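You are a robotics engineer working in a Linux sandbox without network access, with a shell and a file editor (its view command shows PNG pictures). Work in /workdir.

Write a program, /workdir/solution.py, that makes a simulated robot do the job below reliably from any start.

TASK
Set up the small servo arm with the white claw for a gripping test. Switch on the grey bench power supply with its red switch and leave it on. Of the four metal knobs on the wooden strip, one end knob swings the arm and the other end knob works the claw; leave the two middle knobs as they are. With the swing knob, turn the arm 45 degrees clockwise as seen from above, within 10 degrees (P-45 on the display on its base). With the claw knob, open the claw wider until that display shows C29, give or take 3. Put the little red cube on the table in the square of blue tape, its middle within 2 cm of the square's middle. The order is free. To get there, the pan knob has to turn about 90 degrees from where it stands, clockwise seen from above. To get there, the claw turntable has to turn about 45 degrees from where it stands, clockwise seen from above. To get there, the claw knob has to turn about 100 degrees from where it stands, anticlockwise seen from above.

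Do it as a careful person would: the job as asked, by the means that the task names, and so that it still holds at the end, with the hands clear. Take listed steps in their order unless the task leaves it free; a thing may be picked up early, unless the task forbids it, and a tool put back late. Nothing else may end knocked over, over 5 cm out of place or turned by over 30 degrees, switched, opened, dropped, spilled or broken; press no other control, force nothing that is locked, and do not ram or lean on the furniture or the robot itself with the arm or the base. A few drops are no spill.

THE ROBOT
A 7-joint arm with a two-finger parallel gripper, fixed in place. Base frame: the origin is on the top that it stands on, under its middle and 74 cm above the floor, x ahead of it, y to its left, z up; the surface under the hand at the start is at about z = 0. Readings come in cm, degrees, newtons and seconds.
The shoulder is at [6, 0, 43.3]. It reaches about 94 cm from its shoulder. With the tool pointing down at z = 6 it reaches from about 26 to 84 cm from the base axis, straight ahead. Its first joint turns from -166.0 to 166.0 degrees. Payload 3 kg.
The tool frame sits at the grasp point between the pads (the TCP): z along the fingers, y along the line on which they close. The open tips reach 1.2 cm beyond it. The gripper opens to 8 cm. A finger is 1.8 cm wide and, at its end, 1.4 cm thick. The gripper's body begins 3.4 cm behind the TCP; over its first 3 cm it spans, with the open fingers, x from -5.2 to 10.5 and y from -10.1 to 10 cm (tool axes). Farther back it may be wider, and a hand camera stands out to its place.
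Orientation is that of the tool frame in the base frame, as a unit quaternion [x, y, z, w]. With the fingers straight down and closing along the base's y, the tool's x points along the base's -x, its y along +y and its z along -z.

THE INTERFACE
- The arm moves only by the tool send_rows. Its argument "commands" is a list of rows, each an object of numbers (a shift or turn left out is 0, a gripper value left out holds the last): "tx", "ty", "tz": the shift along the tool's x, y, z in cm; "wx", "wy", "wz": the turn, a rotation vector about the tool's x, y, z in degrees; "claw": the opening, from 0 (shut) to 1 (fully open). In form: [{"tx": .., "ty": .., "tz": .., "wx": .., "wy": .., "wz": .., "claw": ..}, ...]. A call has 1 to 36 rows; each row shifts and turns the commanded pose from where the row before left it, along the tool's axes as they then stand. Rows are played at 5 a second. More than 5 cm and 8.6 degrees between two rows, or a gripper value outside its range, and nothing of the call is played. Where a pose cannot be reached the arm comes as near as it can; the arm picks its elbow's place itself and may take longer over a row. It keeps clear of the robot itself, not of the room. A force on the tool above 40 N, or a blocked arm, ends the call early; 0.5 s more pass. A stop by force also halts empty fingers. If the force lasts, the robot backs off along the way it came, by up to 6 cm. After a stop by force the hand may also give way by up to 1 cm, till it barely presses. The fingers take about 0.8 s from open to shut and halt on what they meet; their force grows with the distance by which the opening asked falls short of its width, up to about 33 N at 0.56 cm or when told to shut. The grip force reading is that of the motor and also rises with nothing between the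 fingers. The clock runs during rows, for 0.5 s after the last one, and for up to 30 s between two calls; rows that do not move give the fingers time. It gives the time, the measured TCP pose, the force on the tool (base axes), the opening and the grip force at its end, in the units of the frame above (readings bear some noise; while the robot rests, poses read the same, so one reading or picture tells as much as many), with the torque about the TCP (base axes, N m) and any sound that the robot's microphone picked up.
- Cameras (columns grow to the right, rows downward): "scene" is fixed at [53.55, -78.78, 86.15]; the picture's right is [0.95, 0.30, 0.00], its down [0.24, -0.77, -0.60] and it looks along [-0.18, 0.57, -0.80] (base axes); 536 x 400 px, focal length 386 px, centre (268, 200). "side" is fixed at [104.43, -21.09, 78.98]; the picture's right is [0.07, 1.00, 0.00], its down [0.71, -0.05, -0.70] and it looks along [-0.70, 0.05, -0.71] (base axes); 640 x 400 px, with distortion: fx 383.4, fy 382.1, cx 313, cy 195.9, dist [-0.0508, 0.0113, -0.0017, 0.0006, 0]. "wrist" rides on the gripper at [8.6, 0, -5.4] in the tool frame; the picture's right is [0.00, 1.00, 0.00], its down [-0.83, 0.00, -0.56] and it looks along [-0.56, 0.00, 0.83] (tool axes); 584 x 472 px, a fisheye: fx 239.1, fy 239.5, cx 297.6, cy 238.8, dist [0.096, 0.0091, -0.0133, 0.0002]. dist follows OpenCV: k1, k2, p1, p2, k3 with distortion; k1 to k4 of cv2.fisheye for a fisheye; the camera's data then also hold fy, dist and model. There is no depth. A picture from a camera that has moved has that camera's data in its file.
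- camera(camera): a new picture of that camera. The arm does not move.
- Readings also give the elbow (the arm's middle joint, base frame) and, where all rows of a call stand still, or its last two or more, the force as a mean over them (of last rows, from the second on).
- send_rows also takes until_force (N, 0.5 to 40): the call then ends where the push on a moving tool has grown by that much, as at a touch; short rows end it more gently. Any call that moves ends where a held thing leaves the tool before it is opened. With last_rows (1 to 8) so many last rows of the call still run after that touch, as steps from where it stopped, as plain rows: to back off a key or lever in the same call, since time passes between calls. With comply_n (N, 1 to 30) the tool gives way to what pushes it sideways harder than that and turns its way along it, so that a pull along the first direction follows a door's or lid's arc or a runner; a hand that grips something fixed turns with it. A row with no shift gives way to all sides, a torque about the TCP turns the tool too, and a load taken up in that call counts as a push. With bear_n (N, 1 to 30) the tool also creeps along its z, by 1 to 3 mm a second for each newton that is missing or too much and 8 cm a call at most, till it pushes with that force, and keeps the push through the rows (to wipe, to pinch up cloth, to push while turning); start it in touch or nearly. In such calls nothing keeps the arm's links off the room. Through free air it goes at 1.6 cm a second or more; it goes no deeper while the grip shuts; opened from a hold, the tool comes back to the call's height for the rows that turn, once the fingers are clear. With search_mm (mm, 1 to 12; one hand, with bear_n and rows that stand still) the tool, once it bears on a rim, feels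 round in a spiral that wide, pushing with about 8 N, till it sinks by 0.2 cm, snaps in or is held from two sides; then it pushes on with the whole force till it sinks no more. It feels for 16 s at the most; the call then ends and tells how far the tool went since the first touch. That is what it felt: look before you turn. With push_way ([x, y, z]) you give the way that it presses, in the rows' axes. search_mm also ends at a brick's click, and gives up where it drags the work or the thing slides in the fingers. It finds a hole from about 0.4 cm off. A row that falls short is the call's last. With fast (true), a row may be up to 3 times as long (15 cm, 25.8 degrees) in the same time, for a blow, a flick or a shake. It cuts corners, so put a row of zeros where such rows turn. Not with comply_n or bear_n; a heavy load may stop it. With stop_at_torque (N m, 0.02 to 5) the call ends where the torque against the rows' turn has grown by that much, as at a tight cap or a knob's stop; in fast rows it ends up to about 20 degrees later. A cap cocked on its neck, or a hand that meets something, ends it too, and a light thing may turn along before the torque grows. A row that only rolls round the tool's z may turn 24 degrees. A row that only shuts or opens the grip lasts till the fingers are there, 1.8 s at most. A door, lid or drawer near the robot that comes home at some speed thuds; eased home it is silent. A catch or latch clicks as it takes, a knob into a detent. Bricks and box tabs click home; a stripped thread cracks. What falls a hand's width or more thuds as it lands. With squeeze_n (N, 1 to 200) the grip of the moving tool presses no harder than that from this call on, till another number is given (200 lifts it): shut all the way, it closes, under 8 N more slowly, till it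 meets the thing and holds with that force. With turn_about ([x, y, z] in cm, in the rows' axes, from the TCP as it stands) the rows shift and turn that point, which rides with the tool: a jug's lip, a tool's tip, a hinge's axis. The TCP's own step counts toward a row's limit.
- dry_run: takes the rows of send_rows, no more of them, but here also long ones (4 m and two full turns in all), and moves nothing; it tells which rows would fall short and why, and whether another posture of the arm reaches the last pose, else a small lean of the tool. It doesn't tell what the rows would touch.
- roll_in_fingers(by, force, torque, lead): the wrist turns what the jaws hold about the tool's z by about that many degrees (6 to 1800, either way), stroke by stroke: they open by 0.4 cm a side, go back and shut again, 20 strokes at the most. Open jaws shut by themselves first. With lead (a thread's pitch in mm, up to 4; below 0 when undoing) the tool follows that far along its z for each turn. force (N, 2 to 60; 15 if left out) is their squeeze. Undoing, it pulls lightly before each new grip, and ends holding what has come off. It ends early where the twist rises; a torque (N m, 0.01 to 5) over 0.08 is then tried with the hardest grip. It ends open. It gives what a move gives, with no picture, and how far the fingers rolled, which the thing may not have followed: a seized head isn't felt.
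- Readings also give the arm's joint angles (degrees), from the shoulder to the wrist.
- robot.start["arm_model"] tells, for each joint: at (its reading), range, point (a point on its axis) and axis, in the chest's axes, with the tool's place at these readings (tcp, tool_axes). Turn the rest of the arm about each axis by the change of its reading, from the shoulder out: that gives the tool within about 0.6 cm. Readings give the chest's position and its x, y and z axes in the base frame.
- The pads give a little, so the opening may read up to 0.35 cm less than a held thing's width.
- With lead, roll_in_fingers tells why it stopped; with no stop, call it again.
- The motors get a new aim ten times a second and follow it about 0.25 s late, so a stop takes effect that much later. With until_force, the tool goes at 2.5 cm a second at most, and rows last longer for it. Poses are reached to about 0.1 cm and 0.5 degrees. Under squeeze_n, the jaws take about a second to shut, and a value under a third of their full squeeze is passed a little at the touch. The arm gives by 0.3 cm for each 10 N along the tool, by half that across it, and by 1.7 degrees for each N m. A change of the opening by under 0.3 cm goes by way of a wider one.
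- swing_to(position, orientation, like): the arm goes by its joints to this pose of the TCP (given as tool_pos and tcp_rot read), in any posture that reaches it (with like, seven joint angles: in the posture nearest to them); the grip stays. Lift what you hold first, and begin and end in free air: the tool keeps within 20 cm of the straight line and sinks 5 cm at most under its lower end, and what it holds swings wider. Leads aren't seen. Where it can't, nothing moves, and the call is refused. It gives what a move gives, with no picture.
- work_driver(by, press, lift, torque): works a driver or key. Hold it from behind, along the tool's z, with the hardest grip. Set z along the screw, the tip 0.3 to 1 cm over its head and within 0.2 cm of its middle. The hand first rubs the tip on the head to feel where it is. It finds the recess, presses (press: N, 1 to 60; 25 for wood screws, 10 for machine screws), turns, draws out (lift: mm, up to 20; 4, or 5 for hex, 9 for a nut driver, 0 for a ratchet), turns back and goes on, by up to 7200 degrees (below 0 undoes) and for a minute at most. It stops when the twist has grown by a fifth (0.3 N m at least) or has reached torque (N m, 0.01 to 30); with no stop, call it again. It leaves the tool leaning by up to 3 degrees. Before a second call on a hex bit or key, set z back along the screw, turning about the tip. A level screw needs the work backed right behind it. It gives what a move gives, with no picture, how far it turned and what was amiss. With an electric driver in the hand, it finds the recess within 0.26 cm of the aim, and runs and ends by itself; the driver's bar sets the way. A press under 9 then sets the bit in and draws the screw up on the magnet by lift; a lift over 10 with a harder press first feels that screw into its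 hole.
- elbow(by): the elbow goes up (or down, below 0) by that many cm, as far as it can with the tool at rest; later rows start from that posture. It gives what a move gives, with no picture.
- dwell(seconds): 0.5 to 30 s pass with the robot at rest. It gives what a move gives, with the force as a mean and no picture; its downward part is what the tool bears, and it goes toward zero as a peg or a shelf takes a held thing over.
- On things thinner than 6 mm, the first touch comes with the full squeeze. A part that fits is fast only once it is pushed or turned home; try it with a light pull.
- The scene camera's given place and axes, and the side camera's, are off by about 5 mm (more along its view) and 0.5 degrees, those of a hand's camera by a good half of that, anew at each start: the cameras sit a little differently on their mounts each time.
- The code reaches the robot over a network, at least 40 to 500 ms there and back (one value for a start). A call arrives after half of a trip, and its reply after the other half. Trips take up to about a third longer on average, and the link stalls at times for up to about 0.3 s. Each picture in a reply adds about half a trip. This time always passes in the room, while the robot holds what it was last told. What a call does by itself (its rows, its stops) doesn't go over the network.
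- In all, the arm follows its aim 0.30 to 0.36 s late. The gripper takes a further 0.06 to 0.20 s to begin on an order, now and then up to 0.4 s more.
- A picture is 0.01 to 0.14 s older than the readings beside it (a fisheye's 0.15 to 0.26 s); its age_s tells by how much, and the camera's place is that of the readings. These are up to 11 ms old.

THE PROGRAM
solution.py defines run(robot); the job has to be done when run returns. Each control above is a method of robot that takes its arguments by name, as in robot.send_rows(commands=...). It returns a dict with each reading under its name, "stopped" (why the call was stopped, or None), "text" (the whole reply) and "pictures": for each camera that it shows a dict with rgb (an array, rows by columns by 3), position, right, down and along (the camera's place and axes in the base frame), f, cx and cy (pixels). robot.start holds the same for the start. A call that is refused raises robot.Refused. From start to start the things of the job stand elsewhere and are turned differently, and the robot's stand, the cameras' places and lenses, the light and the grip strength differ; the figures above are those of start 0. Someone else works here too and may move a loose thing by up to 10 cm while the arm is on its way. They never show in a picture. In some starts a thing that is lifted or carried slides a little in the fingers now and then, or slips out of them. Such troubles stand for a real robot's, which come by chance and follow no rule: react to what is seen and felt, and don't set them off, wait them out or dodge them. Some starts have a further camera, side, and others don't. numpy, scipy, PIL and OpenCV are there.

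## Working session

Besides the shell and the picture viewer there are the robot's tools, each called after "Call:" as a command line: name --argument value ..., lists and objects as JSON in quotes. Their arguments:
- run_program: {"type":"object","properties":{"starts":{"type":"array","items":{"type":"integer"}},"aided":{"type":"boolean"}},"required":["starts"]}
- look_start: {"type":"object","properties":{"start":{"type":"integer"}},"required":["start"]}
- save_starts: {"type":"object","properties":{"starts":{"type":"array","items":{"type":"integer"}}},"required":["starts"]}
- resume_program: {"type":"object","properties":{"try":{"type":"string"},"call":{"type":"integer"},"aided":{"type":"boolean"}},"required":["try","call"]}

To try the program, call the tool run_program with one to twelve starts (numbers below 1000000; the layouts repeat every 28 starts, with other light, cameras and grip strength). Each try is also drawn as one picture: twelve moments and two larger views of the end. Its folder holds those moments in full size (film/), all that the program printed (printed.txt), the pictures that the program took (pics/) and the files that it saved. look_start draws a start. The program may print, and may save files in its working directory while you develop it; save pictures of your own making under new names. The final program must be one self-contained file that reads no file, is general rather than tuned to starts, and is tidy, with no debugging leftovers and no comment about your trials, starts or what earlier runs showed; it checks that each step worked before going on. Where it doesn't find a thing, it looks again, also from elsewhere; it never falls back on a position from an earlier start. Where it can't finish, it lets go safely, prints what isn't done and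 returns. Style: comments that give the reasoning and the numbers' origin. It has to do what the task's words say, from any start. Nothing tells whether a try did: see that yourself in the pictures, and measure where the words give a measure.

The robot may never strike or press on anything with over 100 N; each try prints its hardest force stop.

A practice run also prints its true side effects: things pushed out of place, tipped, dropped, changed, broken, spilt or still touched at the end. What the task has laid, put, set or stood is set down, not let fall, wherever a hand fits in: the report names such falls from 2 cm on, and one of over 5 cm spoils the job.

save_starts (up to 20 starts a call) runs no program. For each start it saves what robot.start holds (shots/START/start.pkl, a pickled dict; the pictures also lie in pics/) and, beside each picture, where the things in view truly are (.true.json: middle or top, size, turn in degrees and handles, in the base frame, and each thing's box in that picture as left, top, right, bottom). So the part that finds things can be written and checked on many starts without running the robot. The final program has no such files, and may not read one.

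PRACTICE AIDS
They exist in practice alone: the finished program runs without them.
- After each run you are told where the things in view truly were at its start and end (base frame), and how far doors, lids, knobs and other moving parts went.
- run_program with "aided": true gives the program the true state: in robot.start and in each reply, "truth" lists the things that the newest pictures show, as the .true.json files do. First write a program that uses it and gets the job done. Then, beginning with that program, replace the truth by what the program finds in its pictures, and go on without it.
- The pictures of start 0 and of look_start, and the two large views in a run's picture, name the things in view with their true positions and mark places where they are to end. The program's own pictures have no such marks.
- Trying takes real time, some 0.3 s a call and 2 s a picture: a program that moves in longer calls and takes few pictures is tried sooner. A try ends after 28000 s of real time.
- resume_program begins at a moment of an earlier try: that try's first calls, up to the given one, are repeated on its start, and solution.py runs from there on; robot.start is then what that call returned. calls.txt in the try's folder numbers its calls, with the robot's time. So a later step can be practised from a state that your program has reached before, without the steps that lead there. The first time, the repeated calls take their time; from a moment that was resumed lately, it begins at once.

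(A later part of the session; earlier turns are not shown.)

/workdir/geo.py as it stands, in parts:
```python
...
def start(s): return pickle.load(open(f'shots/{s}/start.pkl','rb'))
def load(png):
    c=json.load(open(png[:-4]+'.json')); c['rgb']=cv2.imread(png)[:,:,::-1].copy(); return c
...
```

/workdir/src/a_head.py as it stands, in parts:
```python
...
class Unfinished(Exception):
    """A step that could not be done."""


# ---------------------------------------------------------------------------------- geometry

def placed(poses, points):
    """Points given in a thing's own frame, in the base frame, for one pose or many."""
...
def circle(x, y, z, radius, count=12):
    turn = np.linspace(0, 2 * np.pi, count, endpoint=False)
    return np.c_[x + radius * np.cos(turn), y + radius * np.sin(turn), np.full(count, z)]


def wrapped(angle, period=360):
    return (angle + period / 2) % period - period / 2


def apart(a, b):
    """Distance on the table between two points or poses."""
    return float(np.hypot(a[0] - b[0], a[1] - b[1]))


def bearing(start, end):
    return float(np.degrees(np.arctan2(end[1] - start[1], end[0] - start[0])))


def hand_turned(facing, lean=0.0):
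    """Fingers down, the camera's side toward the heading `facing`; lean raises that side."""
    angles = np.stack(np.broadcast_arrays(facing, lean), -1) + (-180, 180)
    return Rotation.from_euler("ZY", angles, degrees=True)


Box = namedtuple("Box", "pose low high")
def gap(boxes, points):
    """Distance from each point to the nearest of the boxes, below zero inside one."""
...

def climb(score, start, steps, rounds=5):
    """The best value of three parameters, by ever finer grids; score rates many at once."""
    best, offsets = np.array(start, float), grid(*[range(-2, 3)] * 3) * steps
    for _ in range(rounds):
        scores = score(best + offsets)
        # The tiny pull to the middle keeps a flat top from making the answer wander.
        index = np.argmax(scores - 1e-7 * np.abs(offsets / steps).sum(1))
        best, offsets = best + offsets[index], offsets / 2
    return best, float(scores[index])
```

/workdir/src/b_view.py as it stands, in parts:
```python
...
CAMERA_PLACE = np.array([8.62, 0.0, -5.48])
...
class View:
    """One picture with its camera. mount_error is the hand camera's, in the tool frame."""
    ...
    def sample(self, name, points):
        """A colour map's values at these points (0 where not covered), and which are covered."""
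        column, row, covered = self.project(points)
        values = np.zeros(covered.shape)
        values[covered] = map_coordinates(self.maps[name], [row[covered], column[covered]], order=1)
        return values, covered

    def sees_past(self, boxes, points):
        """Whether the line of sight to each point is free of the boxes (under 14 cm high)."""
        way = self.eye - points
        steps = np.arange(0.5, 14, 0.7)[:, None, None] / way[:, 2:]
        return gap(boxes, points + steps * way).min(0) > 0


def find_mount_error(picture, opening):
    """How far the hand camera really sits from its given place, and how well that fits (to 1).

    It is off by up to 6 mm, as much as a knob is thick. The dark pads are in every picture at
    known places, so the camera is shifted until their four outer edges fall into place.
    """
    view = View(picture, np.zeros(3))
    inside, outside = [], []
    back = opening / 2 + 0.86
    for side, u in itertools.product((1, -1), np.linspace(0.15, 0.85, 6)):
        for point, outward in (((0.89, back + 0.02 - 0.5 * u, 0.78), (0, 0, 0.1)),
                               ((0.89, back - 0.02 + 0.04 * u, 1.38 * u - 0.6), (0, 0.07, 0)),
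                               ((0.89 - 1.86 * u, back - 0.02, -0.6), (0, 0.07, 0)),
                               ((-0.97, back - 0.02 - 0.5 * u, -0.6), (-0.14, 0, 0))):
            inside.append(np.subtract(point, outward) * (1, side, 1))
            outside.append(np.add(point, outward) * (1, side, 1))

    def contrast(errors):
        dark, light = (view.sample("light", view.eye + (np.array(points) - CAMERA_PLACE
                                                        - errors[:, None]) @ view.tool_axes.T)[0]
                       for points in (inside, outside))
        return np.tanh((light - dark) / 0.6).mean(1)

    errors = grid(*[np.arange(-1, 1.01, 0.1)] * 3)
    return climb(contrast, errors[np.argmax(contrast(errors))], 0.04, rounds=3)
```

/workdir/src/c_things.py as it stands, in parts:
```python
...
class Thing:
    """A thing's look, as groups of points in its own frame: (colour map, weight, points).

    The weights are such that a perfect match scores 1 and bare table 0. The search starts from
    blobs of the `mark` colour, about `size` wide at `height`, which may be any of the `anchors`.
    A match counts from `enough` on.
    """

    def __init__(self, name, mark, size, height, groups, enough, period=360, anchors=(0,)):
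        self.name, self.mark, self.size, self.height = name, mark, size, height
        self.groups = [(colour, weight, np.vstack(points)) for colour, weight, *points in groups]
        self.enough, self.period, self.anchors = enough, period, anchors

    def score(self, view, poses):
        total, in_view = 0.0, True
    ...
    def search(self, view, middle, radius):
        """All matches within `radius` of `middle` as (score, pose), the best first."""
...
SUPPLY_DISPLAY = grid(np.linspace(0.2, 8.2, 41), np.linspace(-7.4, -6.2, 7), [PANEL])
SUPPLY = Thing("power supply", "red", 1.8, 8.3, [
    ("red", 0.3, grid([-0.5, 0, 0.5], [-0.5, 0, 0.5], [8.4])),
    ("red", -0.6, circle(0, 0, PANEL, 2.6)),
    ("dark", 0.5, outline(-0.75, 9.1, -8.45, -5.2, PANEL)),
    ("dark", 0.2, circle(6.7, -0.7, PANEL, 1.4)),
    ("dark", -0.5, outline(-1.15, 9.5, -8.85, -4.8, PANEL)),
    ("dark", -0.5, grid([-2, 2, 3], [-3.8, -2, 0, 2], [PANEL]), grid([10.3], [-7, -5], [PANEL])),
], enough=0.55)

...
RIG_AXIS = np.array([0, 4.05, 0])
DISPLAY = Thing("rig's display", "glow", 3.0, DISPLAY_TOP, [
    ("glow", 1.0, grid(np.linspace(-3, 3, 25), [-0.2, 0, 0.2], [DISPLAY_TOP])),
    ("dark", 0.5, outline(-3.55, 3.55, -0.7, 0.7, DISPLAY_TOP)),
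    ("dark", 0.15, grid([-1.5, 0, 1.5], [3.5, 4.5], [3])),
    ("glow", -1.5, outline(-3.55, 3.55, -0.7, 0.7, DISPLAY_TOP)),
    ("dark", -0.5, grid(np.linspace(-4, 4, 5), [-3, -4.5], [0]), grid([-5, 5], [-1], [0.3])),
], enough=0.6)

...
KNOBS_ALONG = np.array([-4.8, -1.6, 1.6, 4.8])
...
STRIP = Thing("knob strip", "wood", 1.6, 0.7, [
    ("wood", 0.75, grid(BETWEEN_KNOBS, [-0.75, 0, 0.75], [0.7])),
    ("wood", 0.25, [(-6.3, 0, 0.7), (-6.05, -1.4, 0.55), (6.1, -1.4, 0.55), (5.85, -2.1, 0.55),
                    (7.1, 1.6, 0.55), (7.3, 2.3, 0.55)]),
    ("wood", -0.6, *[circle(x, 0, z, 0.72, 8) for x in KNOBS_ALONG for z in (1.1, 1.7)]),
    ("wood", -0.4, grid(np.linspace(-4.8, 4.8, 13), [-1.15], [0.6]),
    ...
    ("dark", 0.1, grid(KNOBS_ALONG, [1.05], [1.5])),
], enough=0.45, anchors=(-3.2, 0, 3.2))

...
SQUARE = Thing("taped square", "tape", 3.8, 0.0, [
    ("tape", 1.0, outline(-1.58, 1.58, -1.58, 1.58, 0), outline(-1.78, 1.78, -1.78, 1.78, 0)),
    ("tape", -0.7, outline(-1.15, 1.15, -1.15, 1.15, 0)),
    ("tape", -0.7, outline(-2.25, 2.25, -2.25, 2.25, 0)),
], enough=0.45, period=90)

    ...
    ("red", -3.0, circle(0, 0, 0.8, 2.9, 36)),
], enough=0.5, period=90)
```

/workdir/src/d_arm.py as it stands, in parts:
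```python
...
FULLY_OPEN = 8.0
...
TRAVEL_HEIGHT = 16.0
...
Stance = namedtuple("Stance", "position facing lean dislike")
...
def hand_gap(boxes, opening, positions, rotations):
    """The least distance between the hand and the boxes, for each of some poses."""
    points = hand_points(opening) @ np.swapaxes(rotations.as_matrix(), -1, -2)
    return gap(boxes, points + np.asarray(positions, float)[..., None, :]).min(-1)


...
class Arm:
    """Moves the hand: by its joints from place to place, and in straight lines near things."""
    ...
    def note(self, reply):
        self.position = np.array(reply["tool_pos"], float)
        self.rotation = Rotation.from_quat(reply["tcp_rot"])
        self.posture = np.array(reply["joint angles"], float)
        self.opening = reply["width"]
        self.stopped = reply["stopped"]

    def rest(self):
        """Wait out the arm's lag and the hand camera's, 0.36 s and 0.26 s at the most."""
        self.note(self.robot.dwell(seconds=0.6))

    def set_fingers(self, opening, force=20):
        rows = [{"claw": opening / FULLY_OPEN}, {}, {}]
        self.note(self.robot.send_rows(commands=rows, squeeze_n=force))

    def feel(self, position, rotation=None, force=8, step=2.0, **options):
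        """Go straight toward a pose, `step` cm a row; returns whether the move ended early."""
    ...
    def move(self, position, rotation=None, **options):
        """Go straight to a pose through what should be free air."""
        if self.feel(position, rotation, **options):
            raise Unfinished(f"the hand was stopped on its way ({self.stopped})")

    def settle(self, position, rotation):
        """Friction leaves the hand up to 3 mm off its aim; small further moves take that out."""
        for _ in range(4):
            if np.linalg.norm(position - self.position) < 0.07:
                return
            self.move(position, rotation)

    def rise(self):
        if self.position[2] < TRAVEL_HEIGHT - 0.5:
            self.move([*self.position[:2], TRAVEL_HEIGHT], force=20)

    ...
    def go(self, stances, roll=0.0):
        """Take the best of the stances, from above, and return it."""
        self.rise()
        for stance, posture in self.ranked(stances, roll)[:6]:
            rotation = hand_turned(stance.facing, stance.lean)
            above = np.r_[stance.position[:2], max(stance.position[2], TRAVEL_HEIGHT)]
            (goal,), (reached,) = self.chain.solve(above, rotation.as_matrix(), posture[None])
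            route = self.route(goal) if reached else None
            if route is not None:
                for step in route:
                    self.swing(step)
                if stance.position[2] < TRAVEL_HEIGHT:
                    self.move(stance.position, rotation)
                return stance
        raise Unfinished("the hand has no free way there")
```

```bash
cd /workdir; cat > t9.py <<'E'
import sys,time,glob,pickle
exec(''.join(open(f'src/{n}.py').read() for n in ['a_head','b_view','c_things','d_arm']))
np.set_printoptions(suppress=True,precision=2,linewidth=220)
ME=np.array((-0.058,0.25,-0.416))
for f in sorted(glob.glob('runs/00[345]_start1/*.pkl')):
    c=pickle.load(open(f,'rb')); v=View(c,ME if c.get('model')=='fisheye' else None); o=''
    R=Rotation.from_quat(c['tcp_rot']); x=R.apply([1,0,0])
    for th,tr in ((SUPPLY,(76.8,1.2,0)),(STRIP,(11.85,-39.68,38.3)),(DISPLAY,(46.5,-34.55,0)),(SQUARE,(61.8,-30.5,0)),(CUBE,(57.9,-27.1,0))):
        th.enough=0.3
        M=th.search(v,tr,12)
        if M:
            o+=f' | {th.name[:6]} '+' '.join(f'{s:.2f}{(p-tr)}' for s,p in M[:2])
            if th is SUPPLY: o+=' glow %.2f'%v.sample('glow',placed(M[0][1],SUPPLY_DISPLAY))[0].mean()
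    print(f[5:-4],np.array(c['tool_pos']).round(),round(np.degrees(np.arctan2(x[1],x[0]))),o)
E
python3 t9.py
```

```text
003_start1/k0 [ 20. -42.  22.] 128  | knob s 0.88[ 0.05  0.17 -0.05] 0.88[ 0.05  0.17 -0.05]
003_start1/k1 [ 12. -40.  14.] 128  | knob s 0.86[-0.07  0.13 -0.3 ] 0.86[-0.07  0.14 -0.05] | red cu 0.36[-0.    0.33 49.  ]
003_start1/k2 [ 12. -40.   9.] 128  | knob s 0.86[ 0.02 -0.01 -1.05] 0.86[ 0.02 -0.02 -1.05] | rig's  0.34[11.42  2.56 45.75]
003_start1/k3 [ 12. -39.  14.] -142  | knob s 0.79[0.14 0.22 0.45] 0.79[0.15 0.23 0.45]
003_start1/k4 [ 12. -40.  12.] -52  | knob s 0.97[-0.07 -0.    0.45] 0.97[-0.07 -0.01  0.45]
003_start1/k5 [  8. -42.   7.] -52  | knob s 0.91[-0.12 -0.06 -0.55] 0.91[-0.12 -0.07 -0.55]
003_start1/k5s [  8. -42.   7.] -52  | power  0.49[ -0.54  -0.68 283.75] glow 0.00 | knob s 0.40[-0.51 -0.88  0.2 ] 0.40[-0.51 -0.88  0.2 ] | taped  0.96[-0.63 -0.73 86.75] | red cu 0.62[-0.77 -0.62 65.38]
003_start1/k5t [  8. -42.   7.] -52  | power  0.67[0.22 1.17 0.75] glow 0.00 | knob s 0.56[-0.34  1.01 -0.3 ] 0.56[-0.32  1.02 -0.3 ] | red cu 0.53[-0.14  1.51 10.  ]
003_start1/k6 [  8. -43.  15.] -52  | knob s 0.97[-0.01 -0.09 -0.05] 0.97[-0.01 -0.09 -0.05]
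003_start1/p0 [ 65. -20.  20.] -120  | power  0.75[-0.09 -0.07  1.25] glow 0.00 | taped  0.72[ 0.01  0.05 86.75] | red cu 0.66[-0.05  0.12 69.5 ]
003_start1/r0 [ 47. -33.  20.] -90  | knob s 0.71[0.08 0.14 0.2 ] 0.71[0.1  0.13 0.45]
003_start1/r1 [ 54. -30.  20.] -90  | knob s 0.41[ 5.85  3.51 69.2 ] | taped  0.30[ 0.14 -0.8  87.62]
003_start1/r2 [ 60. -31.  20.] 180  | power  0.58[0.34 0.04 0.75] glow 0.00 | red cu 0.43[ 0.18 -0.1  80.38]
004_start1/d0 [ 46. -33.  18.] -90  | knob s 0.39[ 2.2   1.99 -0.8 ] 0.39[2.23 2.   0.2 ] | rig's  1.47[-0.08  0.03  0.  ] | taped  0.82[-0.08 -0.04  3.25]
004_start1/d1 [ 46. -40.  10.] -90  | knob s 0.41[2.38 1.94 2.95] 0.41[2.35 1.94 2.7 ] | rig's  1.46[-0.04  0.31  1.25] | taped  0.91[-0.04 -0.02 90.25]
004_start1/k0 [  8. -43.   7.] -52  | knob s 0.92[-0.08 -0.06 -0.05] 0.92[-0.08 -0.05 -0.05]
004_start1/k1 [  8. -43.   4.] -52  | knob s 0.84[ 0.05 -0.01 -0.05] 0.84[ 0.05 -0.01 -0.05]
004_start1/k1t [  8. -43.   4.] -52  | power  0.56[0.14 1.07 1.5 ] glow 0.72 | knob s 0.59[-0.46  1.06 -0.05] 0.59[-0.45  1.06  0.2 ] | rig's  1.02[-0.31  1.12  0.  ] | taped  0.36[-0.06  0.85  1.25] | red cu 0.53[-0.14  1.51 10.  ]
004_start1/k2 [  8. -43.   4.] -52  | knob s 0.87[ 0.03 -0.06 -0.3 ] 0.87[ 0.03 -0.03 -0.05]
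004_start1/k3 [  8. -43.   4.] -97  | knob s 0.50[-0.19 -0.26  0.2 ] 0.50[-0.19 -0.26  0.2 ]
004_start1/k3t [  8. -43.   4.] -97  | power  0.56[0.14 1.07 1.5 ] glow 0.73 | knob s 0.41[ 1.92  2.68 -3.8 ] 0.41[ 1.91  2.68 -3.8 ] | rig's  1.09[-0.23  1.1  -0.25] | red cu 0.50[ -0.13   1.51 100.5 ]
004_start1/k4 [  8. -43.   4.] -142 
004_start1/k4t [  8. -43.   4.] -142  | power  0.55[0.14 1.07 1.5 ] glow 0.73 | knob s 0.43[ 2.12  2.93 -3.8 ] 0.43[ 2.12  2.92 -4.05] | rig's  1.17[-0.17  1.09 -0.5 ] | taped  0.33[-0.04  0.85 -1.25] | red cu 0.48[ -0.16   1.62 101.75]
004_start1/k5 [  8. -43.   4.] -142  | knob s 0.30[  1.81   0.44 166.45]
004_start1/k6 [  8. -43.  12.] -142  | knob s 0.54[  0.06   0.09 360.45] 0.54[  0.05   0.09 360.2 ]
004_start1/p1 [77. -4. 16.] -90  | power  0.97[-0.05 -0.11  0.5 ] glow 0.00
004_start1/p2 [77.  1. 13.] -90  | power  0.96[-0.11  0.01  0.25] 0.33[-1.04  5.27 83.  ] glow 0.00
004_start1/p2t [77.  1. 13.] -90  | power  0.67[0.22 1.21 0.25] glow 0.00 | knob s 0.55[-0.3   1.03 -0.3 ] 0.55[-0.3   1.02 -0.3 ] | red cu 0.53[-0.14  1.51 10.  ]
004_start1/p3 [77.  2. 11.] -90  | power  0.98[ 0.02  0.09 -0.25] glow 0.00
004_start1/p4 [77.  2. 10.] -90  | power  0.90[-0.01  0.01  0.5 ] glow 0.33
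004_start1/p5 [77.  1. 13.] -90  | power  0.94[-0.11  0.01  0.75] 0.34[-1.08  5.31 82.25] glow 0.46
004_start1/p6 [77. -6. 16.] -90  | power  0.83[-0.09 -0.09  0.75] glow 0.52
005_start1/d0 [ 42. -38.  15.] -105  | knob s 0.51[2.52 2.17 0.2 ] 0.51[2.53 2.15 1.2 ] | rig's  1.10[ 1.19  0.11 -2.  ]
005_start1/d1 [ 43. -45.   8.] 75  | rig's  1.17[ 1.16 -0.01  1.25]
005_start1/d1s [ 43. -45.   8.] 75  | power  0.47[ -0.68  -0.62 287.25] glow 0.00 | knob s 0.44[-0.45 -0.94  2.45] 0.44[-0.47 -0.94  2.45] | rig's  0.90[-0.29 -1.17  1.  ] | taped  0.95[-0.62 -0.73 86.75] | red cu 0.61[-0.68 -0.62 65.38]
005_start1/d1t [ 43. -45.   8.] 75  | power  0.55[0.11 1.03 1.75] glow 0.74 | knob s 0.61[-0.23  1.08  0.7 ] 0.61[-0.22  1.08  0.7 ] | rig's  1.16[-0.18  1.11 -1.5 ] | red cu 0.46[-0.16  1.6  59.25]
005_start1/d2 [ 43. -45.   4.] 75  | rig's  1.15[ 1.19 -0.01 -1.5 ] 0.36[11.82  1.82 78.75]
005_start1/d2t [ 43. -45.   4.] 75  | power  0.55[0.14 1.07 1.5 ] glow 0.74 | knob s 0.61[-0.21  1.06  0.2 ] 0.61[-0.22  1.06  0.2 ] | rig's  1.26[-0.13  1.07 -1.  ] | red cu 0.47[-0.16  1.6  59.75]
005_start1/k1 [ 15. -37.   4.] -102  | knob s 0.84[-0.16 -0.09 -1.55] 0.84[-0.12 -0.02 -1.05]
005_start1/k2 [ 15. -37.   4.] -102  | knob s 0.84[-0.29  0.05 -1.05] 0.84[-0.29  0.04 -1.05]
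005_start1/k2t [ 15. -37.   4.] -102  | power  0.57[0.11 1.03 1.75] glow 0.73 | knob s 0.64[-0.6   0.89 -0.05] 0.64[-0.62  0.89  0.2 ] | rig's  1.17[-0.17  1.09 -0.5 ] | taped  0.34[-0.04  0.85 -1.25] | red cu 0.48[ -0.16   1.62 101.75]
005_start1/k3 [ 15. -37.   4.] -2  | knob s 0.56[0.18 0.02 0.45] 0.46[2.67 2.   0.45]
005_start1/k3t [ 15. -37.   4.] -2  | power  0.55[0.14 1.07 1.5 ] glow 0.73 | knob s 0.48[-0.22  0.98 -0.05] 0.48[-0.2   0.99  0.45] | rig's  1.20[-0.13  1.07 -1.  ] | red cu 0.48[-0.14  1.64 99.88]
005_start1/k4 [ 15. -37.  16.] -2  | knob s 0.79[0.08 0.04 0.45] 0.79[0.09 0.05 0.45]
005_start1/r0 [ 55. -41.  20.] 120  | rig's  0.52[ -2.96  -0.11 272.  ] | taped  0.98[0.04 0.01 0.  ] | red cu 0.58[ 0.14  0.26 66.62]
005_start1/r1 [ 60. -34.  20.] -180  | power  0.31[ -0.26  -0.43 285.25] glow 0.05 | rig's  0.59[ -2.74  -0.44 313.25] | taped  0.97[-0.04 -0.03 88.38] | red cu 0.56[ 0.05  0.2  69.5 ]
```

```bash
cd /workdir; cat > src/f_job.py <<'E'

# ---------------------------------------------------------------------------------- the job

# The knobs' shafts are 0.6 thick, 4.0 high and 3.2 apart. Opened to 1.6, the fingers have 0.5
# to spare toward the shaft and toward its neighbour. The strip is loose: a light grip will do.
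KNOB_TOP, KNOB_OPENING, KNOB_GRIP, LONGEST_STROKE = 4.0, 1.6, 10, 105
# The cube has 0.9 to spare on either side, and is carried just over things that lie about.
CUBE_OPENING, CUBE_GRIP, CARRY_LIFT = 3.4, 15, 3.0


def room_around(supply):
    """The wall behind the supply and the shelf above it, a little larger than they are."""
    return [Box(supply, (-200, 17.5, 0), (200, 50, 200)),
            Box(supply, (-30, -3.5, 44), (200, 50, 48))]


def supply_boxes(supply):
    """The supply's case, and what stands out of its panel: the dial, the plugs and their leads."""
    return [Box(supply, (-3.5, -9.6, 0), (11.7, 10.5, 8.6)),
            Box(supply, (4.5, -3, 0), (9, 1.5, 10.3)), Box(supply, (-3.5, 4.5, 0), (11.7, 13, 14))]


def rig_boxes(display, pan):
    """The rig's base, and its turntable with the boom, its wrist and its open claw."""
    base = (*placed(display, RIG_AXIS)[:2], display[2])
    boom = np.add(base, (0, 0, pan))
    return [Box(base, (-6.2, -5.7, 0), (6.2, 5.7, 1.5)),
            Box(boom, (-3.5, -3.8, 2.5), (8.2, 3.2, 12)),
            Box(boom, (8, -2.3, 4.3), (12, 2.3, 10)),
            Box(boom, (12, -4, 7.2), (17.8, 4, 10))]


def stance_for_eye(eye, facing, lean, dislike=0):
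    """The stance that brings the hand camera to this place."""
    return Stance(eye - hand_turned(facing, lean).apply(CAMERA_PLACE), facing, lean, dislike)


class Job:
    def __init__(self, robot):
        self.robot, self.arm = robot, Arm(robot)
        self.fixed_cameras = [name for name in robot.start["pictures"] if name != "wrist"]
        self.mount_error, self.mount_fit = find_mount_error(robot.start["pictures"]["wrist"],
                                                            self.arm.opening)
        self.poses = {}
        # Until the display has been read, the values are those that the task's turns imply.
        self.values, self.values_read = {"P": 0, "C": 17.5}, False
        self.knobs = {"P": KNOBS_ALONG[0], "C": KNOBS_ALONG[-1]}
        self.done = set()

    # ------------------------------------------------------------------ looking

    def look(self):
        """A new view from the hand. Open fingers are a new chance to calibrate its camera."""
        self.arm.rest()
        picture = self.robot.camera(camera="wrist")["pictures"]["wrist"]
        if self.arm.opening > FULLY_OPEN - 0.2:
            error, fit = find_mount_error(picture, self.arm.opening)
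            if fit > self.mount_fit:
                self.mount_error, self.mount_fit = error, fit
        return View(picture, self.mount_error)

    def all_views(self):
        return [self.look()] + [View(self.robot.camera(camera=name)["pictures"][name])
                                for name in self.fixed_cameras]

    def obstacles(self, pan=None):
        """The tall things found so far, with the rig's arm as it stands or at another angle."""
        boxes = supply_boxes(self.poses[SUPPLY]) if SUPPLY in self.poses else []
        if DISPLAY in self.poses:
            boxes += rig_boxes(self.poses[DISPLAY], self.values["P"] if pan is None else pan)
        return boxes

    def matches(self, thing, views, middle=(0, 0), radius=100):
        """The thing's matches in these views, the best first.

        The supply has a red rocker and a lit display of its own, so what is seen on it is left out.
        """
        found = []
        for view in views:
            for score, pose in thing.search(view, middle, radius):
                spot = np.array([[*pose[:2], thing.height]])
                if thing is SUPPLY or view.sees_past(supply_boxes(self.poses[SUPPLY]), spot)[0]:
                    found.append((score, pose))
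        return sorted(found, key=lambda match: -match[0])

    def lookouts(self, views):
        """Stances to look round from, above and beside the taped square.

        The first is close to the base, where no furniture can be. Those to the sides are only
        used once the wall's place is known.
        """
        squares = [match for view in views for match in SQUARE.search(view, (0, 0), 100)]
        middle = max(squares, key=lambda match: match[0])[1] if squares else self.arm.position
        spots = [(38, 0)] + [(min(apart(middle, (0, 0)), 68), 0)] * bool(squares)
        for radius, aside in spots + [(45, -40), (45, 40)] * bool(self.arm.room):
            heading = bearing((0, 0), middle) + aside
            for turn in (180, -110, 110):
                yield Stance(placed((0, 0, heading), (radius, 0, 24)), heading + turn, -10, 0)

    def sightings(self, thing):
        """Rough poses: where the thing last was, then what the cameras show from place to place."""
        if thing in self.poses:
            yield self.poses[thing]
        views = self.all_views()
        for lookout in itertools.chain([None], self.lookouts(views)):
            if lookout is not None:
                try:
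                    self.arm.go([lookout])
                except NoWay:
                    continue
                views = self.all_views()
            tried = []
            for _, pose in self.matches(thing, views):
                if len(tried) < 3 and all(apart(pose, other) > 5 for other in tried):
                    tried.append(pose)
                    yield pose

    def vantages(self, thing, pose):
        """Stances from which the hand camera has a good close view of the thing."""
        if thing is SUPPLY:
            return [Stance(placed(pose, (-3, -14, 18)), pose[2] - 100, -15, 0)]
        if thing is DISPLAY:
            return [stance_for_eye(placed(pose, (-4, -10, 25)), pose[2] + facing, 25, abs(facing - 70))
                    for facing in (40, 70, 100)]
        if thing is STRIP:
            return [Stance(placed(pose, (0, -1, 13)), pose[2] - 90 + side, 0, abs(side))
                    for side in range(-45, 46, 15)]
        stances = []
        for facing, lean in itertools.product(range(0, 360, 30), (0, 25)):
            above = np.r_[pose[:2], TRAVEL_HEIGHT]
            eye = above + hand_turned(facing, lean).apply(CAMERA_PLACE)
            hidden = ~in_sight(eye, self.obstacles(), circle(*pose[:2], 0, 2.2))
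            stances.append(Stance(above, facing, lean, 300 * hidden.mean() + lean))
        return stances

    def find(self, thing):
        """The thing's exact pose, from a close look that is centred on it, and that view."""
        for pose in self.sightings(thing):
            for _ in range(3):
                if thing is SUPPLY:
                    self.arm.room = room_around(pose)
                try:
                    self.arm.go(self.vantages(thing, pose))
                except NoWay:
                    break
                view, guess = self.look(), pose
                matches = self.matches(thing, [view], guess, 13)
                if not matches:
                    break
                score, pose = matches[0]
                print(f"{thing.name}: at {np.round(pose, 1)}, match {score:.2f}")
                if apart(pose, guess) < 3 and abs(wrapped(pose[2] - guess[2], thing.period)) < 50:
                    if score < thing.sure:
                        break
                    self.poses[thing] = pose
                    return pose, view
        raise Unfinished(f"the {thing.name} was not found")

    # ------------------------------------------------------------------ the supply

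    def switch_on(self):
        """Press the rocker's far end until the supply's display is lit."""
        def lit(view):
            return view.sample("glow", placed(self.poses[SUPPLY], SUPPLY_DISPLAY))[0].mean() > 0.15

        supply, view = self.find(SUPPLY)
        if lit(view):
            return
        # The hand comes from the front and leans that way, to keep the wrist from the shelf.
        self.arm.room = room_around(supply)
        front = self.arm.go([Stance(placed(supply, (0, -5.2, TRAVEL_HEIGHT)), supply[2] - 90, -15, 0)])
        rotation = hand_turned(front.facing, front.lean)
        matches = self.matches(SUPPLY, [self.look()], supply, 3)
        if not matches or matches[0][0] < SUPPLY.sure:
            raise Unfinished("the supply's switch is not where it was seen")
        supply = self.poses[SUPPLY] = matches[0][1]
        # The rocker's raised end lies 1.15 behind its pivot and 9.2 high, the tips 1.2 under the TCP.
        over, pressed = placed(supply, [(0, 1.15, 11.3), (0, 1.15, 9.0)])
        self.arm.set_fingers(0)
        try:
            self.arm.move(over, rotation)
            self.arm.settle(over, rotation)
            self.arm.feel(pressed, rotation, force=6, step=0.2)
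        finally:
            self.arm.feel(self.arm.position + (0, 0, 1.5), force=30)
            self.arm.move(front.position, rotation, force=20)
        self.arm.set_fingers(FULLY_OPEN)
        if not lit(self.look()):
            raise Unfinished("the supply's display is still dark")

    # ------------------------------------------------------------------ the knobs

    def turn_knob(self, along, degrees):
        """Turn the knob at this place on the strip, anticlockwise as seen from above."""
        strip, _ = self.find(STRIP)
        # The camera's bracket sweeps the strip's free side, not the side with the wires.
        stance = self.arm.go([Stance(placed(strip, (along, 0, 12)), strip[2] - 90 + side - degrees / 2,
                                     0, abs(side) / 2) for side in range(-60, 61, 15)], roll=-degrees)
        # A strip that has been pushed meanwhile could bring a middle knob between the fingers.
        matches = self.matches(STRIP, [self.look()], strip, 13)
        if not matches or apart(matches[0][1], strip) > 0.7 or abs(wrapped(matches[0][1][2] - strip[2])) > 5:
            raise Unfinished("the knob strip is not where it was seen")
        rotation = hand_turned(stance.facing)
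        over, grip = placed(strip, [(along, 0, KNOB_TOP + 2), (along, 0, KNOB_TOP)])
        self.arm.set_fingers(KNOB_OPENING)
        try:
            self.arm.move(over, rotation)
            self.arm.settle(over, rotation)
            self.arm.move(grip, rotation, force=4, step=0.5)
            self.arm.settle(grip, rotation)
            self.arm.set_fingers(0, KNOB_GRIP)
            if not 0.2 < self.arm.opening < 0.9:
                raise Unfinished("the fingers missed the knob's shaft")
            self.arm.roll(-degrees)
        finally:
            self.arm.set_fingers(KNOB_OPENING)
            self.arm.rise()
            self.arm.set_fingers(FULLY_OPEN)
E
python3 - <<'E'
s=open('/workdir/src/a_head.py').read()
s=s.replace('''    """A step that could not be done."""
''','''    """A step that could not be done."""


class NoWay(Unfinished):
    """None of the stances asked for can be reached."""
''')
s=s.replace('''def climb(''','''def in_sight(eye, boxes, points):
    """Whether the line from the eye to each point is free of the boxes (under 14 cm high)."""
    way = eye - points
    steps = np.arange(0.5, 14, 0.7)[:, None, None] / way[:, 2:]
    return gap(boxes, points + steps * way).min(0) > 0


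def climb(''')
open('/workdir/src/a_head.py','w').write(s)
s=open('/workdir/src/b_view.py').read()
i=s.index('    def sees_past'); j=s.index('def find_mount_error')
s=s[:i].rstrip()+'\n\n\n'+s[j:]
open('/workdir/src/b_view.py','w').write(s)
s=open('/workdir/src/f_job.py').read()
s=s.replace("view.sees_past(supply_boxes(self.poses[SUPPLY]), spot)[0]","in_sight(view.eye, supply_boxes(self.poses[SUPPLY]), spot)[0]")
open('/workdir/src/f_job.py','w').write(s)
s=open('/workdir/src/d_arm.py').read()
s=s.replace('raise Unfinished("the hand has no free way there")','raise NoWay("the hand has no free way there")')
s=s.replace('''    def rise(self):''','''    def roll(self, degrees):
        """Turn about the fingers' axis, at 50 degrees a second; a knob's end stop ends it."""
        count = int(abs(degrees) / 10) + 1
        rows = [{"wz": float(degrees) / count}] * count + [{}]
        self.note(self.robot.send_rows(commands=rows, stop_at_torque=0.3))

    def rise(self):''')
open('/workdir/src/d_arm.py','w').write(s)
s=open('/workdir/src/c_things.py').read()
s=s.replace('''    A match counts from `enough` on.
''','''    A match is worth a close look from `enough` on, and is believed there from `sure` on.
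''')
s=s.replace("groups, enough, period=360","groups, enough, sure, period=360").replace("self.enough, self.period, self.anchors = enough, period, anchors","self.enough, self.sure, self.period, self.anchors = enough, sure, period, anchors")
s=s.replace("], enough=0.55)","], enough=0.55, sure=0.6)").replace("], enough=0.6)","], enough=0.6, sure=0.8)").replace("], enough=0.45, anchors","], enough=0.3, sure=0.7, anchors").replace("], enough=0.45, period=90)","], enough=0.35, sure=0.6, period=90)").replace("], enough=0.5, period=90)","], enough=0.25, sure=0.4, period=90)")
open('/workdir/src/c_things.py','w').write(s)
E
cat > dev1.py <<'E'

def run(robot):
    np.set_printoptions(suppress=True,precision=2)
    job=Job(robot); arm=job.arm
    sw=arm.swing
    def swing(q):
        sw(q); print('   swing',q,'dq',np.abs(q-arm.posture).max().round(1),arm.position)
    arm.swing=swing
    def truth():
        r=robot.camera(camera='scene')
        print('   TRUE',{t['name']:t.get('now') for t in r.get('truth',[]) if 'now' in t})
    print('mount',job.mount_error,job.mount_fit)
    job.switch_on()
    print('mount',job.mount_error,job.mount_fit)
    disp,view=job.find(DISPLAY)
    def shots():
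        arm.set_fingers(0)
        for eye,f,l in (((-3.5,-6.5,14.5),75,35),((-1.5,-4.5,12),85,40)):
            st=stance_for_eye(placed(disp,eye),disp[2]+f,l)
            print('gap',hand_gap(job.obstacles(),0,st.position,hand_turned(f,l)),st.position)
            if eye[2]>13: arm.go([st])
            else: arm.move(st.position,hand_turned(disp[2]+f,l))
            job.look()
        arm.move(arm.position+(0,-3,1)); arm.rise(); arm.set_fingers(8)
        truth()
    shots()
    for p,c in ((72,65),(42,-90),(-104,-90),(-80,-90)):
        job.turn_knob(-4.8,p); job.turn_knob(4.8,c); job.values['P']+=p/2
        shots()
E
cat > mk.sh <<'E'
#!/bin/sh
# assemble solution.py; optional argument: a dev tail
cd /workdir
cat $(ls src/[a-f]_*.py) $1 > solution.py
python3 -m py_compile solution.py
E
chmod +x mk.sh; ./mk.sh dev1.py
```

```text
(no output)
```

Call:
run_program --starts '[0]' --aided true

```text
start 0: the program ran to its end; ended at 564 s after 264 calls; force stops 0; side effects: none; picture: runs/006_start0/film.png
truly, at the start (base frame, cm): power switch middle [76.8, 1.2, 8.1], turned to -12.0 degrees (shut -12.0, open 12.0); claw turntable middle [46.5, -30.9, 7.5], turned to -0.0 degrees (shut -75.0, open 75.0); test cube middle [66.3, -47.6, 0.8], turned -35.0 degrees; taped square top [61.8, -30.5, 0.0], turned 0.0 degrees; white test lead middle [48.9, -12.1, 2.2]; green test lead middle [46.0, -16.9, 2.3]; claw thumb middle [60.4, -28.5, 8.8], turned to 17.5 degrees (shut 0.0, open 35.0); claw boom middle [51.2, -31.4, 8.6], turned to -0.0 degrees (shut -25.0, open 50.0); claw wrist middle [56.5, -31.1, 7.5], turned to 0.0 degrees (shut -75.0, open 75.0); claw finger middle [60.4, -32.5, 8.8], turned to 17.5 degrees (shut 0.0,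 open 35.0); servo lead rig plug middle [41.3, -28.4, 2.2], turned 0.0 degrees; servo claw rig middle [46.5, -30.5, 2.5], turned 0.0 degrees; banana plug middle [76.0, 7.0, 9.1], turned 0.0 degrees; voltage dial middle [83.5, 0.3, 8.9], turned to 112.5 degrees (shut 0.0, open 270.0); small bolt middle [79.6, -20.7, 0.7], turned 24.0 degrees; banana plug middle [80.8, 7.0, 9.1], turned 0.0 degrees
truly, at the end (base frame, cm): power switch middle [76.8, 1.2, 8.1], turned to 12.0 degrees (shut -12.0, open 12.0); pan knob middle [8.8, -42.1, 2.9], turned to -46.0 degrees (shut -150.0, open 150.0); claw turntable middle [46.4, -30.8, 7.5], turned to -23.5 degrees (shut -75.0, open 75.0); claw knob middle [16.0, -35.9, 2.9], turned to -150.0 degrees (shut -150.0, open 150.0); test cube middle [66.3, -47.6, 0.8], turned -35.0 degrees; taped square top [61.8, -30.5, 0.0], turned 0.0 degrees; claw boom middle [50.4, -33.2, 8.6], turned to -0.1 degrees (shut -25.0, open 50.0); claw wrist middle [55.4, -35.1, 7.5], turned to 0.0 degrees (shut -75.0, open 75.0); claw finger middle [58.9, -37.0, 8.8], turned to 1.3 degrees (shut 0.0, open 35.0); claw thumb middle [59.8, -35.2, 8.8], turned to 1.3 degrees (shut 0.0, open 35.0); servo claw rig middle [46.5, -30.5, 2.5], turned 0.0 degrees; servo lead rig plug middle [41.3, -28.4, 2.2], turned 0.0 degrees; green test lead middle [46.1, -16.7, 2.3]; tilt knob middle [13.5, -37.9, 2.9], turned to -50.0 degrees (shut -150.0, open 150.0); servo lead middle [19.8, -25.7, 2.0]; knob board middle [11.7, -37.1, 2.0], turned 41.0 degrees
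truly, parts that move: power switch turns from -12 (shut) to 12 (open) degrees: -12 at the start, -12 to 12 on the way, 12 at the end; claw turntable turns from -75 (shut) to 75 (open) degrees: -0 at the start, -23.5 to 55.9 on the way, -23.5 at the end; claw thumb turns from 0 (shut) to 35 (open) degrees: 17.5 at the start, 1.3 to 24.4 on the way, 1.3 at the end; claw boom turns from -25 (shut) to 50 (open) degrees: -0 at the start, -0.1 to -0 on the way, -0.1 at the end; claw wrist turns from -75 (shut) to 75 (open) degrees: 0 at the start, 0 to 0 on the way, 0 at the end; claw finger turns from 0 (shut) to 35 (open) degrees: 17.5 at the start, 1.3 to 24.4 on the way, 1.3 at the end; voltage dial turns from 0 (shut) to 270 (open) degrees: 112.5 at the start, 112.5 to 112.5 on the way, 112.5 at the end; pan knob turns from -150 (shut) to 150 (open) degrees: 0 at the start, -46 to 114.1 on the way, -46 at the end
0.74 146.46  79.05  47.76  97.84] dq 0.7 [ 12.98 -40.16  16.  ]
knob strip: at [ 12.3 -39.3  41.2], match 1.00
   swing [ 12.1   44.55 -71.01 152.19  78.89  42.54  11.56] dq 2.5 [ 15.91 -36.12  16.07]
gap 4.366623847926952 [ 41.88 -44.76   5.07]
   swing [ -4.68  46.38 -60.   124.82  67.82  61.51  58.89] dq 1.7 [ 31.01 -44.1   16.3 ]
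   swing [-15.87  58.27 -53.5   96.73  64.54  89.71  12.48] dq 2.8 [ 41.9  -44.75  15.99]
gap 0.9858122444554409 [ 44.69 -42.11   2.26]
   TRUE {'power switch': 12.0, 'claw turntable': 55.9, 'claw boom': -0.0, 'claw wrist': 0.0, 'claw finger': 15.2, 'claw thumb': 15.2}
   swing [-18.02  51.1  -60.73 108.65  69.67  75.31  46.99] dq 0.2 [ 30.99 -53.06  20.37]
   swing [  3.57  50.18 -70.77 146.71  79.09  47.62  96.86] dq 0.3 [ 12.93 -39.99  16.03]
knob strip: at [ 12.4 -39.1  42. ], match 1.00
   swing [ -4.88  51.58 -70.11 143.65  78.24  48.82  -6.11] dq 2.5 [  8.78 -42.31  15.97]
   swing [  1.3   44.63 -68.51 147.29  75.6   42.45  97.46] dq 1.6 [ 13.1  -39.84  16.04]
knob strip: at [ 12.5 -39.1  41.5], match 1.00
   swing [ 11.08  41.47 -69.88 152.54  77.04  39.66  12.29] dq 2.4 [ 16.06 -35.92  15.97]
gap 4.014785438283023 [ 41.88 -44.76   5.07]
   swing [ -5.97  44.64 -58.51 125.11  66.82  59.57  59.04] dq 1.7 [ 30.95 -44.31  16.45]
   swing [-16.55  57.47 -52.43  96.81  63.65  88.95  12.78] dq 2.6 [ 41.92 -44.8   16.  ]
gap 1.4158944700780633 [ 44.69 -42.11   2.26]
   TRUE {'power switch': 12.0, 'claw turntable': 7.6, 'claw boom': -0.0, 'claw wrist': 0.0, 'claw finger': 3.8, 'claw thumb': 3.8}
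   swing [ -5.92  53.47 -68.38 123.21  63.29  58.42  55.66] dq 1.5 [ 21.79 -50.62  19.18]
   swing [  3.78  49.57 -70.61 146.92  78.81  47.05  96.96] dq 1.8 [ 13.17 -39.84  16.01]
knob strip: at [ 12.5 -39.   42.2], match 1.00
   swing [ -5.66  49.33 -69.18 143.91  76.83  46.73   6.21] dq 2.3 [  8.91 -42.22  16.05]
   swing [  1.83  45.06 -68.79 147.4   76.    42.86  97.17] dq 1.5 [ 13.12 -39.7   16.  ]
knob strip: at [ 12.5 -39.   41.2], match 1.00
   swing [  9.68  38.5  -68.63 152.89  75.07  36.87  -1.56] dq 2.2 [ 16.2  -35.86  16.01]
gap 3.986629318229376 [ 41.88 -44.76   5.07]
   swing [ -7.    43.27 -57.32 125.31  64.99  58.52  52.88] dq 1.6 [ 30.84 -44.19  16.46]
   swing [-17.39  56.55 -51.13  96.91  62.58  88.05  13.15] dq 2.5 [ 41.87 -44.75  16.  ]
gap 0.5555983186219793 [ 44.69 -42.11   2.26]
   TRUE {'power switch': 12.0, 'claw turntable': -23.5, 'claw boom': -0.1, 'claw wrist': 0.0, 'claw finger': 1.3, 'claw thumb': 1.3}
```

```bash
cd /workdir; cat runs/006_start0/printed.txt | cut -c1-200 | head -70; ls runs/006_start0/pics | grep png | tr '\n' ' '
```

```text
mount [-0.05  0.14 -0.07] 0.7487170173589948
   swing [-57.18  38.98  29.15 102.15 -12.03  46.15 -60.12] dq 0.9 [ 62.66 -31.59  21.14]
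   swing [-44.38  51.22  36.67  92.49 -17.97  46.47 -85.91] dq 0.8 [ 73.4  -13.02  17.98]
power supply: at [77.1  1.4  0. ], match 0.94
   swing [-42.91  55.27  37.19  86.45 -20.24  48.94 -85.16] dq 1.0 [ 75.36 -13.03  17.34]
   swing [-35.3   58.79  38.28  83.06 -22.74  50.42 -86.62] dq 0.5 [77.13 -3.82 16.04]
mount [-0.09  0.13 -0.07] 0.9333818366312613
   swing [-73.17  54.35  39.01  90.65 -19.12  55.77   2.53] dq 2.6 [ 58.05 -40.32  16.07]
   swing [-97.21  50.52  42.46 100.46 -15.49  57.02  59.13] dq 0.8 [ 40.51 -49.54  16.4 ]
rig's display: at [ 46.6 -34.6  -1.2], match 1.49
gap 4.192235132413019 [ 41.88 -44.76   5.07]
   swing [-100.9    55.4    48.53  101.2   -14.7    63.37   57.2 ] dq 3.3 [ 41.87 -44.74  16.05]
gap 1.6899700304834973 [ 44.69 -42.11   2.26]
   TRUE {'power switch': 12.0, 'claw turntable': -0.0, 'claw boom': -0.0, 'claw wrist': 0.0, 'claw finger': 17.5, 'claw thumb': 17.5}
   swing [-103.55   44.36   44.84  111.42  -26.86   54.36  -33.71] dq 2.6 [ 34.95 -47.77  16.53]
   swing [-115.61   28.22   44.89  135.84  -41.02   32.42 -116.51] dq 1.0 [ 25.36 -44.37  17.18]
   swing [-129.86   19.58   41.    150.57  -42.19   19.12 -178.71] dq 1.3 [ 12.74 -40.47  16.02]
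knob strip: at [ 11.9 -39.5  39. ], match 1.01
   swing [-136.68   21.81   41.62  147.59  -43.15   21.16 -118.99] dq 2.4 [  8.17 -42.54  15.96]
   swing [-143.85   25.56   52.64  149.18  -55.32   24.66 -170.38] dq 1.8 [ 12.53 -40.33  16.02]
knob strip: at [ 12.  -39.4  39.2], match 1.00
   swing [-146.33   25.19   58.35  153.91  -61.41   24.38 -128.23] dq 2.3 [ 15.78 -36.46  16.01]
gap 3.665801458087512 [ 41.88 -44.76   5.07]
   swing [-128.09   21.16   28.7   137.49  -15.48   44.29 -146.42] dq 2.0 [  0.33 -41.98  16.45]
   swing [-114.68   19.81    2.79  120.78   25.84   66.68  -97.04] dq 1.8 [ -5.76 -47.86  24.53]
   swing [-101.27   18.47  -23.11  104.06   67.16   89.07  -47.66] dq 0.9 [ -9.8  -59.08  44.33]
   swing [-70.08  36.36 -38.3  101.3   70.98  93.56 -28.77] dq 0.2 [  9.4  -60.54  30.27]
   swing [-38.88  54.26 -53.5   98.53  74.81  98.06  -9.88] dq 1.3 [ 26.64 -54.71  20.38]
   swing [ -7.69  72.15 -68.69  95.76  78.63 102.55   9.02] dq 3.7 [ 41.84 -44.84  16.02]
gap 0.5445385519966339 [ 44.69 -42.11   2.26]
   TRUE {'power switch': 12.0, 'claw turntable': 34.6, 'claw boom': -0.0, 'claw wrist': 0.0, 'claw finger': 24.4, 'claw thumb': 24.4}
   swing [ -6.96  58.78 -65.45 114.88  73.68  74.86  53.37] dq 2.6 [ 31.39 -48.29  16.36]
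   swing [  1.19  46.66 -69.19 146.66  76.67  44.33  99.25] dq 1.7 [ 12.64 -40.23  16.01]
knob strip: at [ 12.3 -39.4  40.2], match 1.00
   swing [ -5.23  52.08 -70.2  143.32  78.39  49.27  98.38] dq 2.0 [  8.58 -42.47  16.  ]
   swing [  3.32  50.34 -70.74 146.46  79.05  47.76  97.84] dq 0.7 [ 12.98 -40.16  16.  ]
knob strip: at [ 12.3 -39.3  41.2], match 1.00
   swing [ 12.1   44.55 -71.01 152.19  78.89  42.54  11.56] dq 2.5 [ 15.91 -36.12  16.07]
gap 4.366623847926952 [ 41.88 -44.76   5.07]
   swing [ -4.68  46.38 -60.   124.82  67.82  61.51  58.89] dq 1.7 [ 31.01 -44.1   16.3 ]
   swing [-15.87  58.27 -53.5   96.73  64.54  89.71  12.48] dq 2.8 [ 41.9  -44.75  15.99]
gap 0.9858122444554409 [ 44.69 -42.11   2.26]
   TRUE {'power switch': 12.0, 'claw turntable': 55.9, 'claw boom': -0.0, 'claw wrist': 0.0, 'claw finger': 15.2, 'claw thumb': 15.2}
   swing [-18.02  51.1  -60.73 108.65  69.67  75.31  46.99] dq 0.2 [ 30.99 -53.06  20.37]
   swing [  3.57  50.18 -70.77 146.71  79.09  47.62  96.86] dq 0.3 [ 12.93 -39.99  16.03]
knob strip: at [ 12.4 -39.1  42. ], match 1.00
   swing [ -4.88  51.58 -70.11 143.65  78.24  48.82  -6.11] dq 2.5 [  8.78 -42.31  15.97]
   swing [  1.3   44.63 -68.51 147.29  75.6   42.45  97.46] dq 1.6 [ 13.1  -39.84  16.04]
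knob strip: at [ 12.5 -39.1  41.5], match 1.00
   swing [ 11.08  41.47 -69.88 152.54  77.04  39.66  12.29] dq 2.4 [ 16.06 -35.92  15.97]
gap 4.014785438283023 [ 41.88 -44.76   5.07]
   swing [ -5.97  44.64 -58.51 125.11  66.82  59.57  59.04] dq 1.7 [ 30.95 -44.31  16.45]
   swing [-16.55  57.47 -52.43  96.81  63.65  88.95  12.78] dq 2.6 [ 41.92 -44.8   16.  ]
gap 1.4158944700780633 [ 44.69 -42.11   2.26]
   TRUE {'power switch': 12.0, 'claw turntable': 7.6, 'claw boom': -0.0, 'claw wrist': 0.0, 'claw finger': 3.8, 'claw thumb': 3.8}
   swing [ -5.92  53.47 -68.38 123.21  63.29  58.42  55.66] dq 1.5 [ 21.79 -50.62  19.18]
   swing [  3.78  49.57 -70.61 146.92  78.81  47.05  96.96] dq 1.8 [ 13.17 -39.84  16.01]
knob strip: at [ 12.5 -39.   42.2], match 1.00
   swing [ -5.66  49.33 -69.18 143.91  76.83  46.73   6.21] dq 2.3 [  8.91 -42.22  16.05]
   swing [  1.83  45.06 -68.79 147.4   76.    42.86  97.17] dq 1.5 [ 13.12 -39.7   16.  ]
knob strip: at [ 12.5 -39.   41.2], match 1.00
   swing [  9.68  38.5  -68.63 152.89  75.07  36.87  -1.56] dq 2.2 [ 16.2  -35.86  16.01]
gap 3.986629318229376 [ 41.88 -44.76   5.07]
   swing [ -7.    43.27 -57.32 125.31  64.99  58.52  52.88] dq 1.6 [ 30.84 -44.19  16.46]
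   swing [-17.39  56.55 -51.13  96.91  62.58  88.05  13.15] dq 2.5 [ 41.87 -44.75  16.  ]
gap 0.5555983186219793 [ 44.69 -42.11   2.26]
   TRUE {'power switch': 12.0, 'claw turntable': -23.5, 'claw boom': -0.1, 'claw wrist': 0.0, 'claw finger': 1.3, 'claw thumb': 1.3}
000_scene.png 000_side.png 000_wrist.png 002_wrist.png 003_scene.png 004_side.png 009_wrist.png 014_wrist.png 029_wrist.png 032_wrist.png 033_scene.png 034_side.png 039_wrist.png 046_wrist.png 050_wrist.png 055_scene.png 057_wrist.png 058_scene.png 059_side.png 067_wrist.png 073_wrist.png 093_wrist.png 099_wrist.png 124_wrist.png 127_wrist.png 132_scene.png 137_wrist.png 143_wrist.png 161_wrist.png 167_wrist.png 185_wrist.png 189_wrist.png 193_scene.png 198_wrist.png 204_wrist.png 219_wrist.png 225_wrist.png 240_wrist.png 244_wrist.png 248_scene.png 253_wrist.png 258_wrist.png 273_wrist.png 279_wrist.png 300_wrist.png 303_wrist.png 307_scene.png 
```

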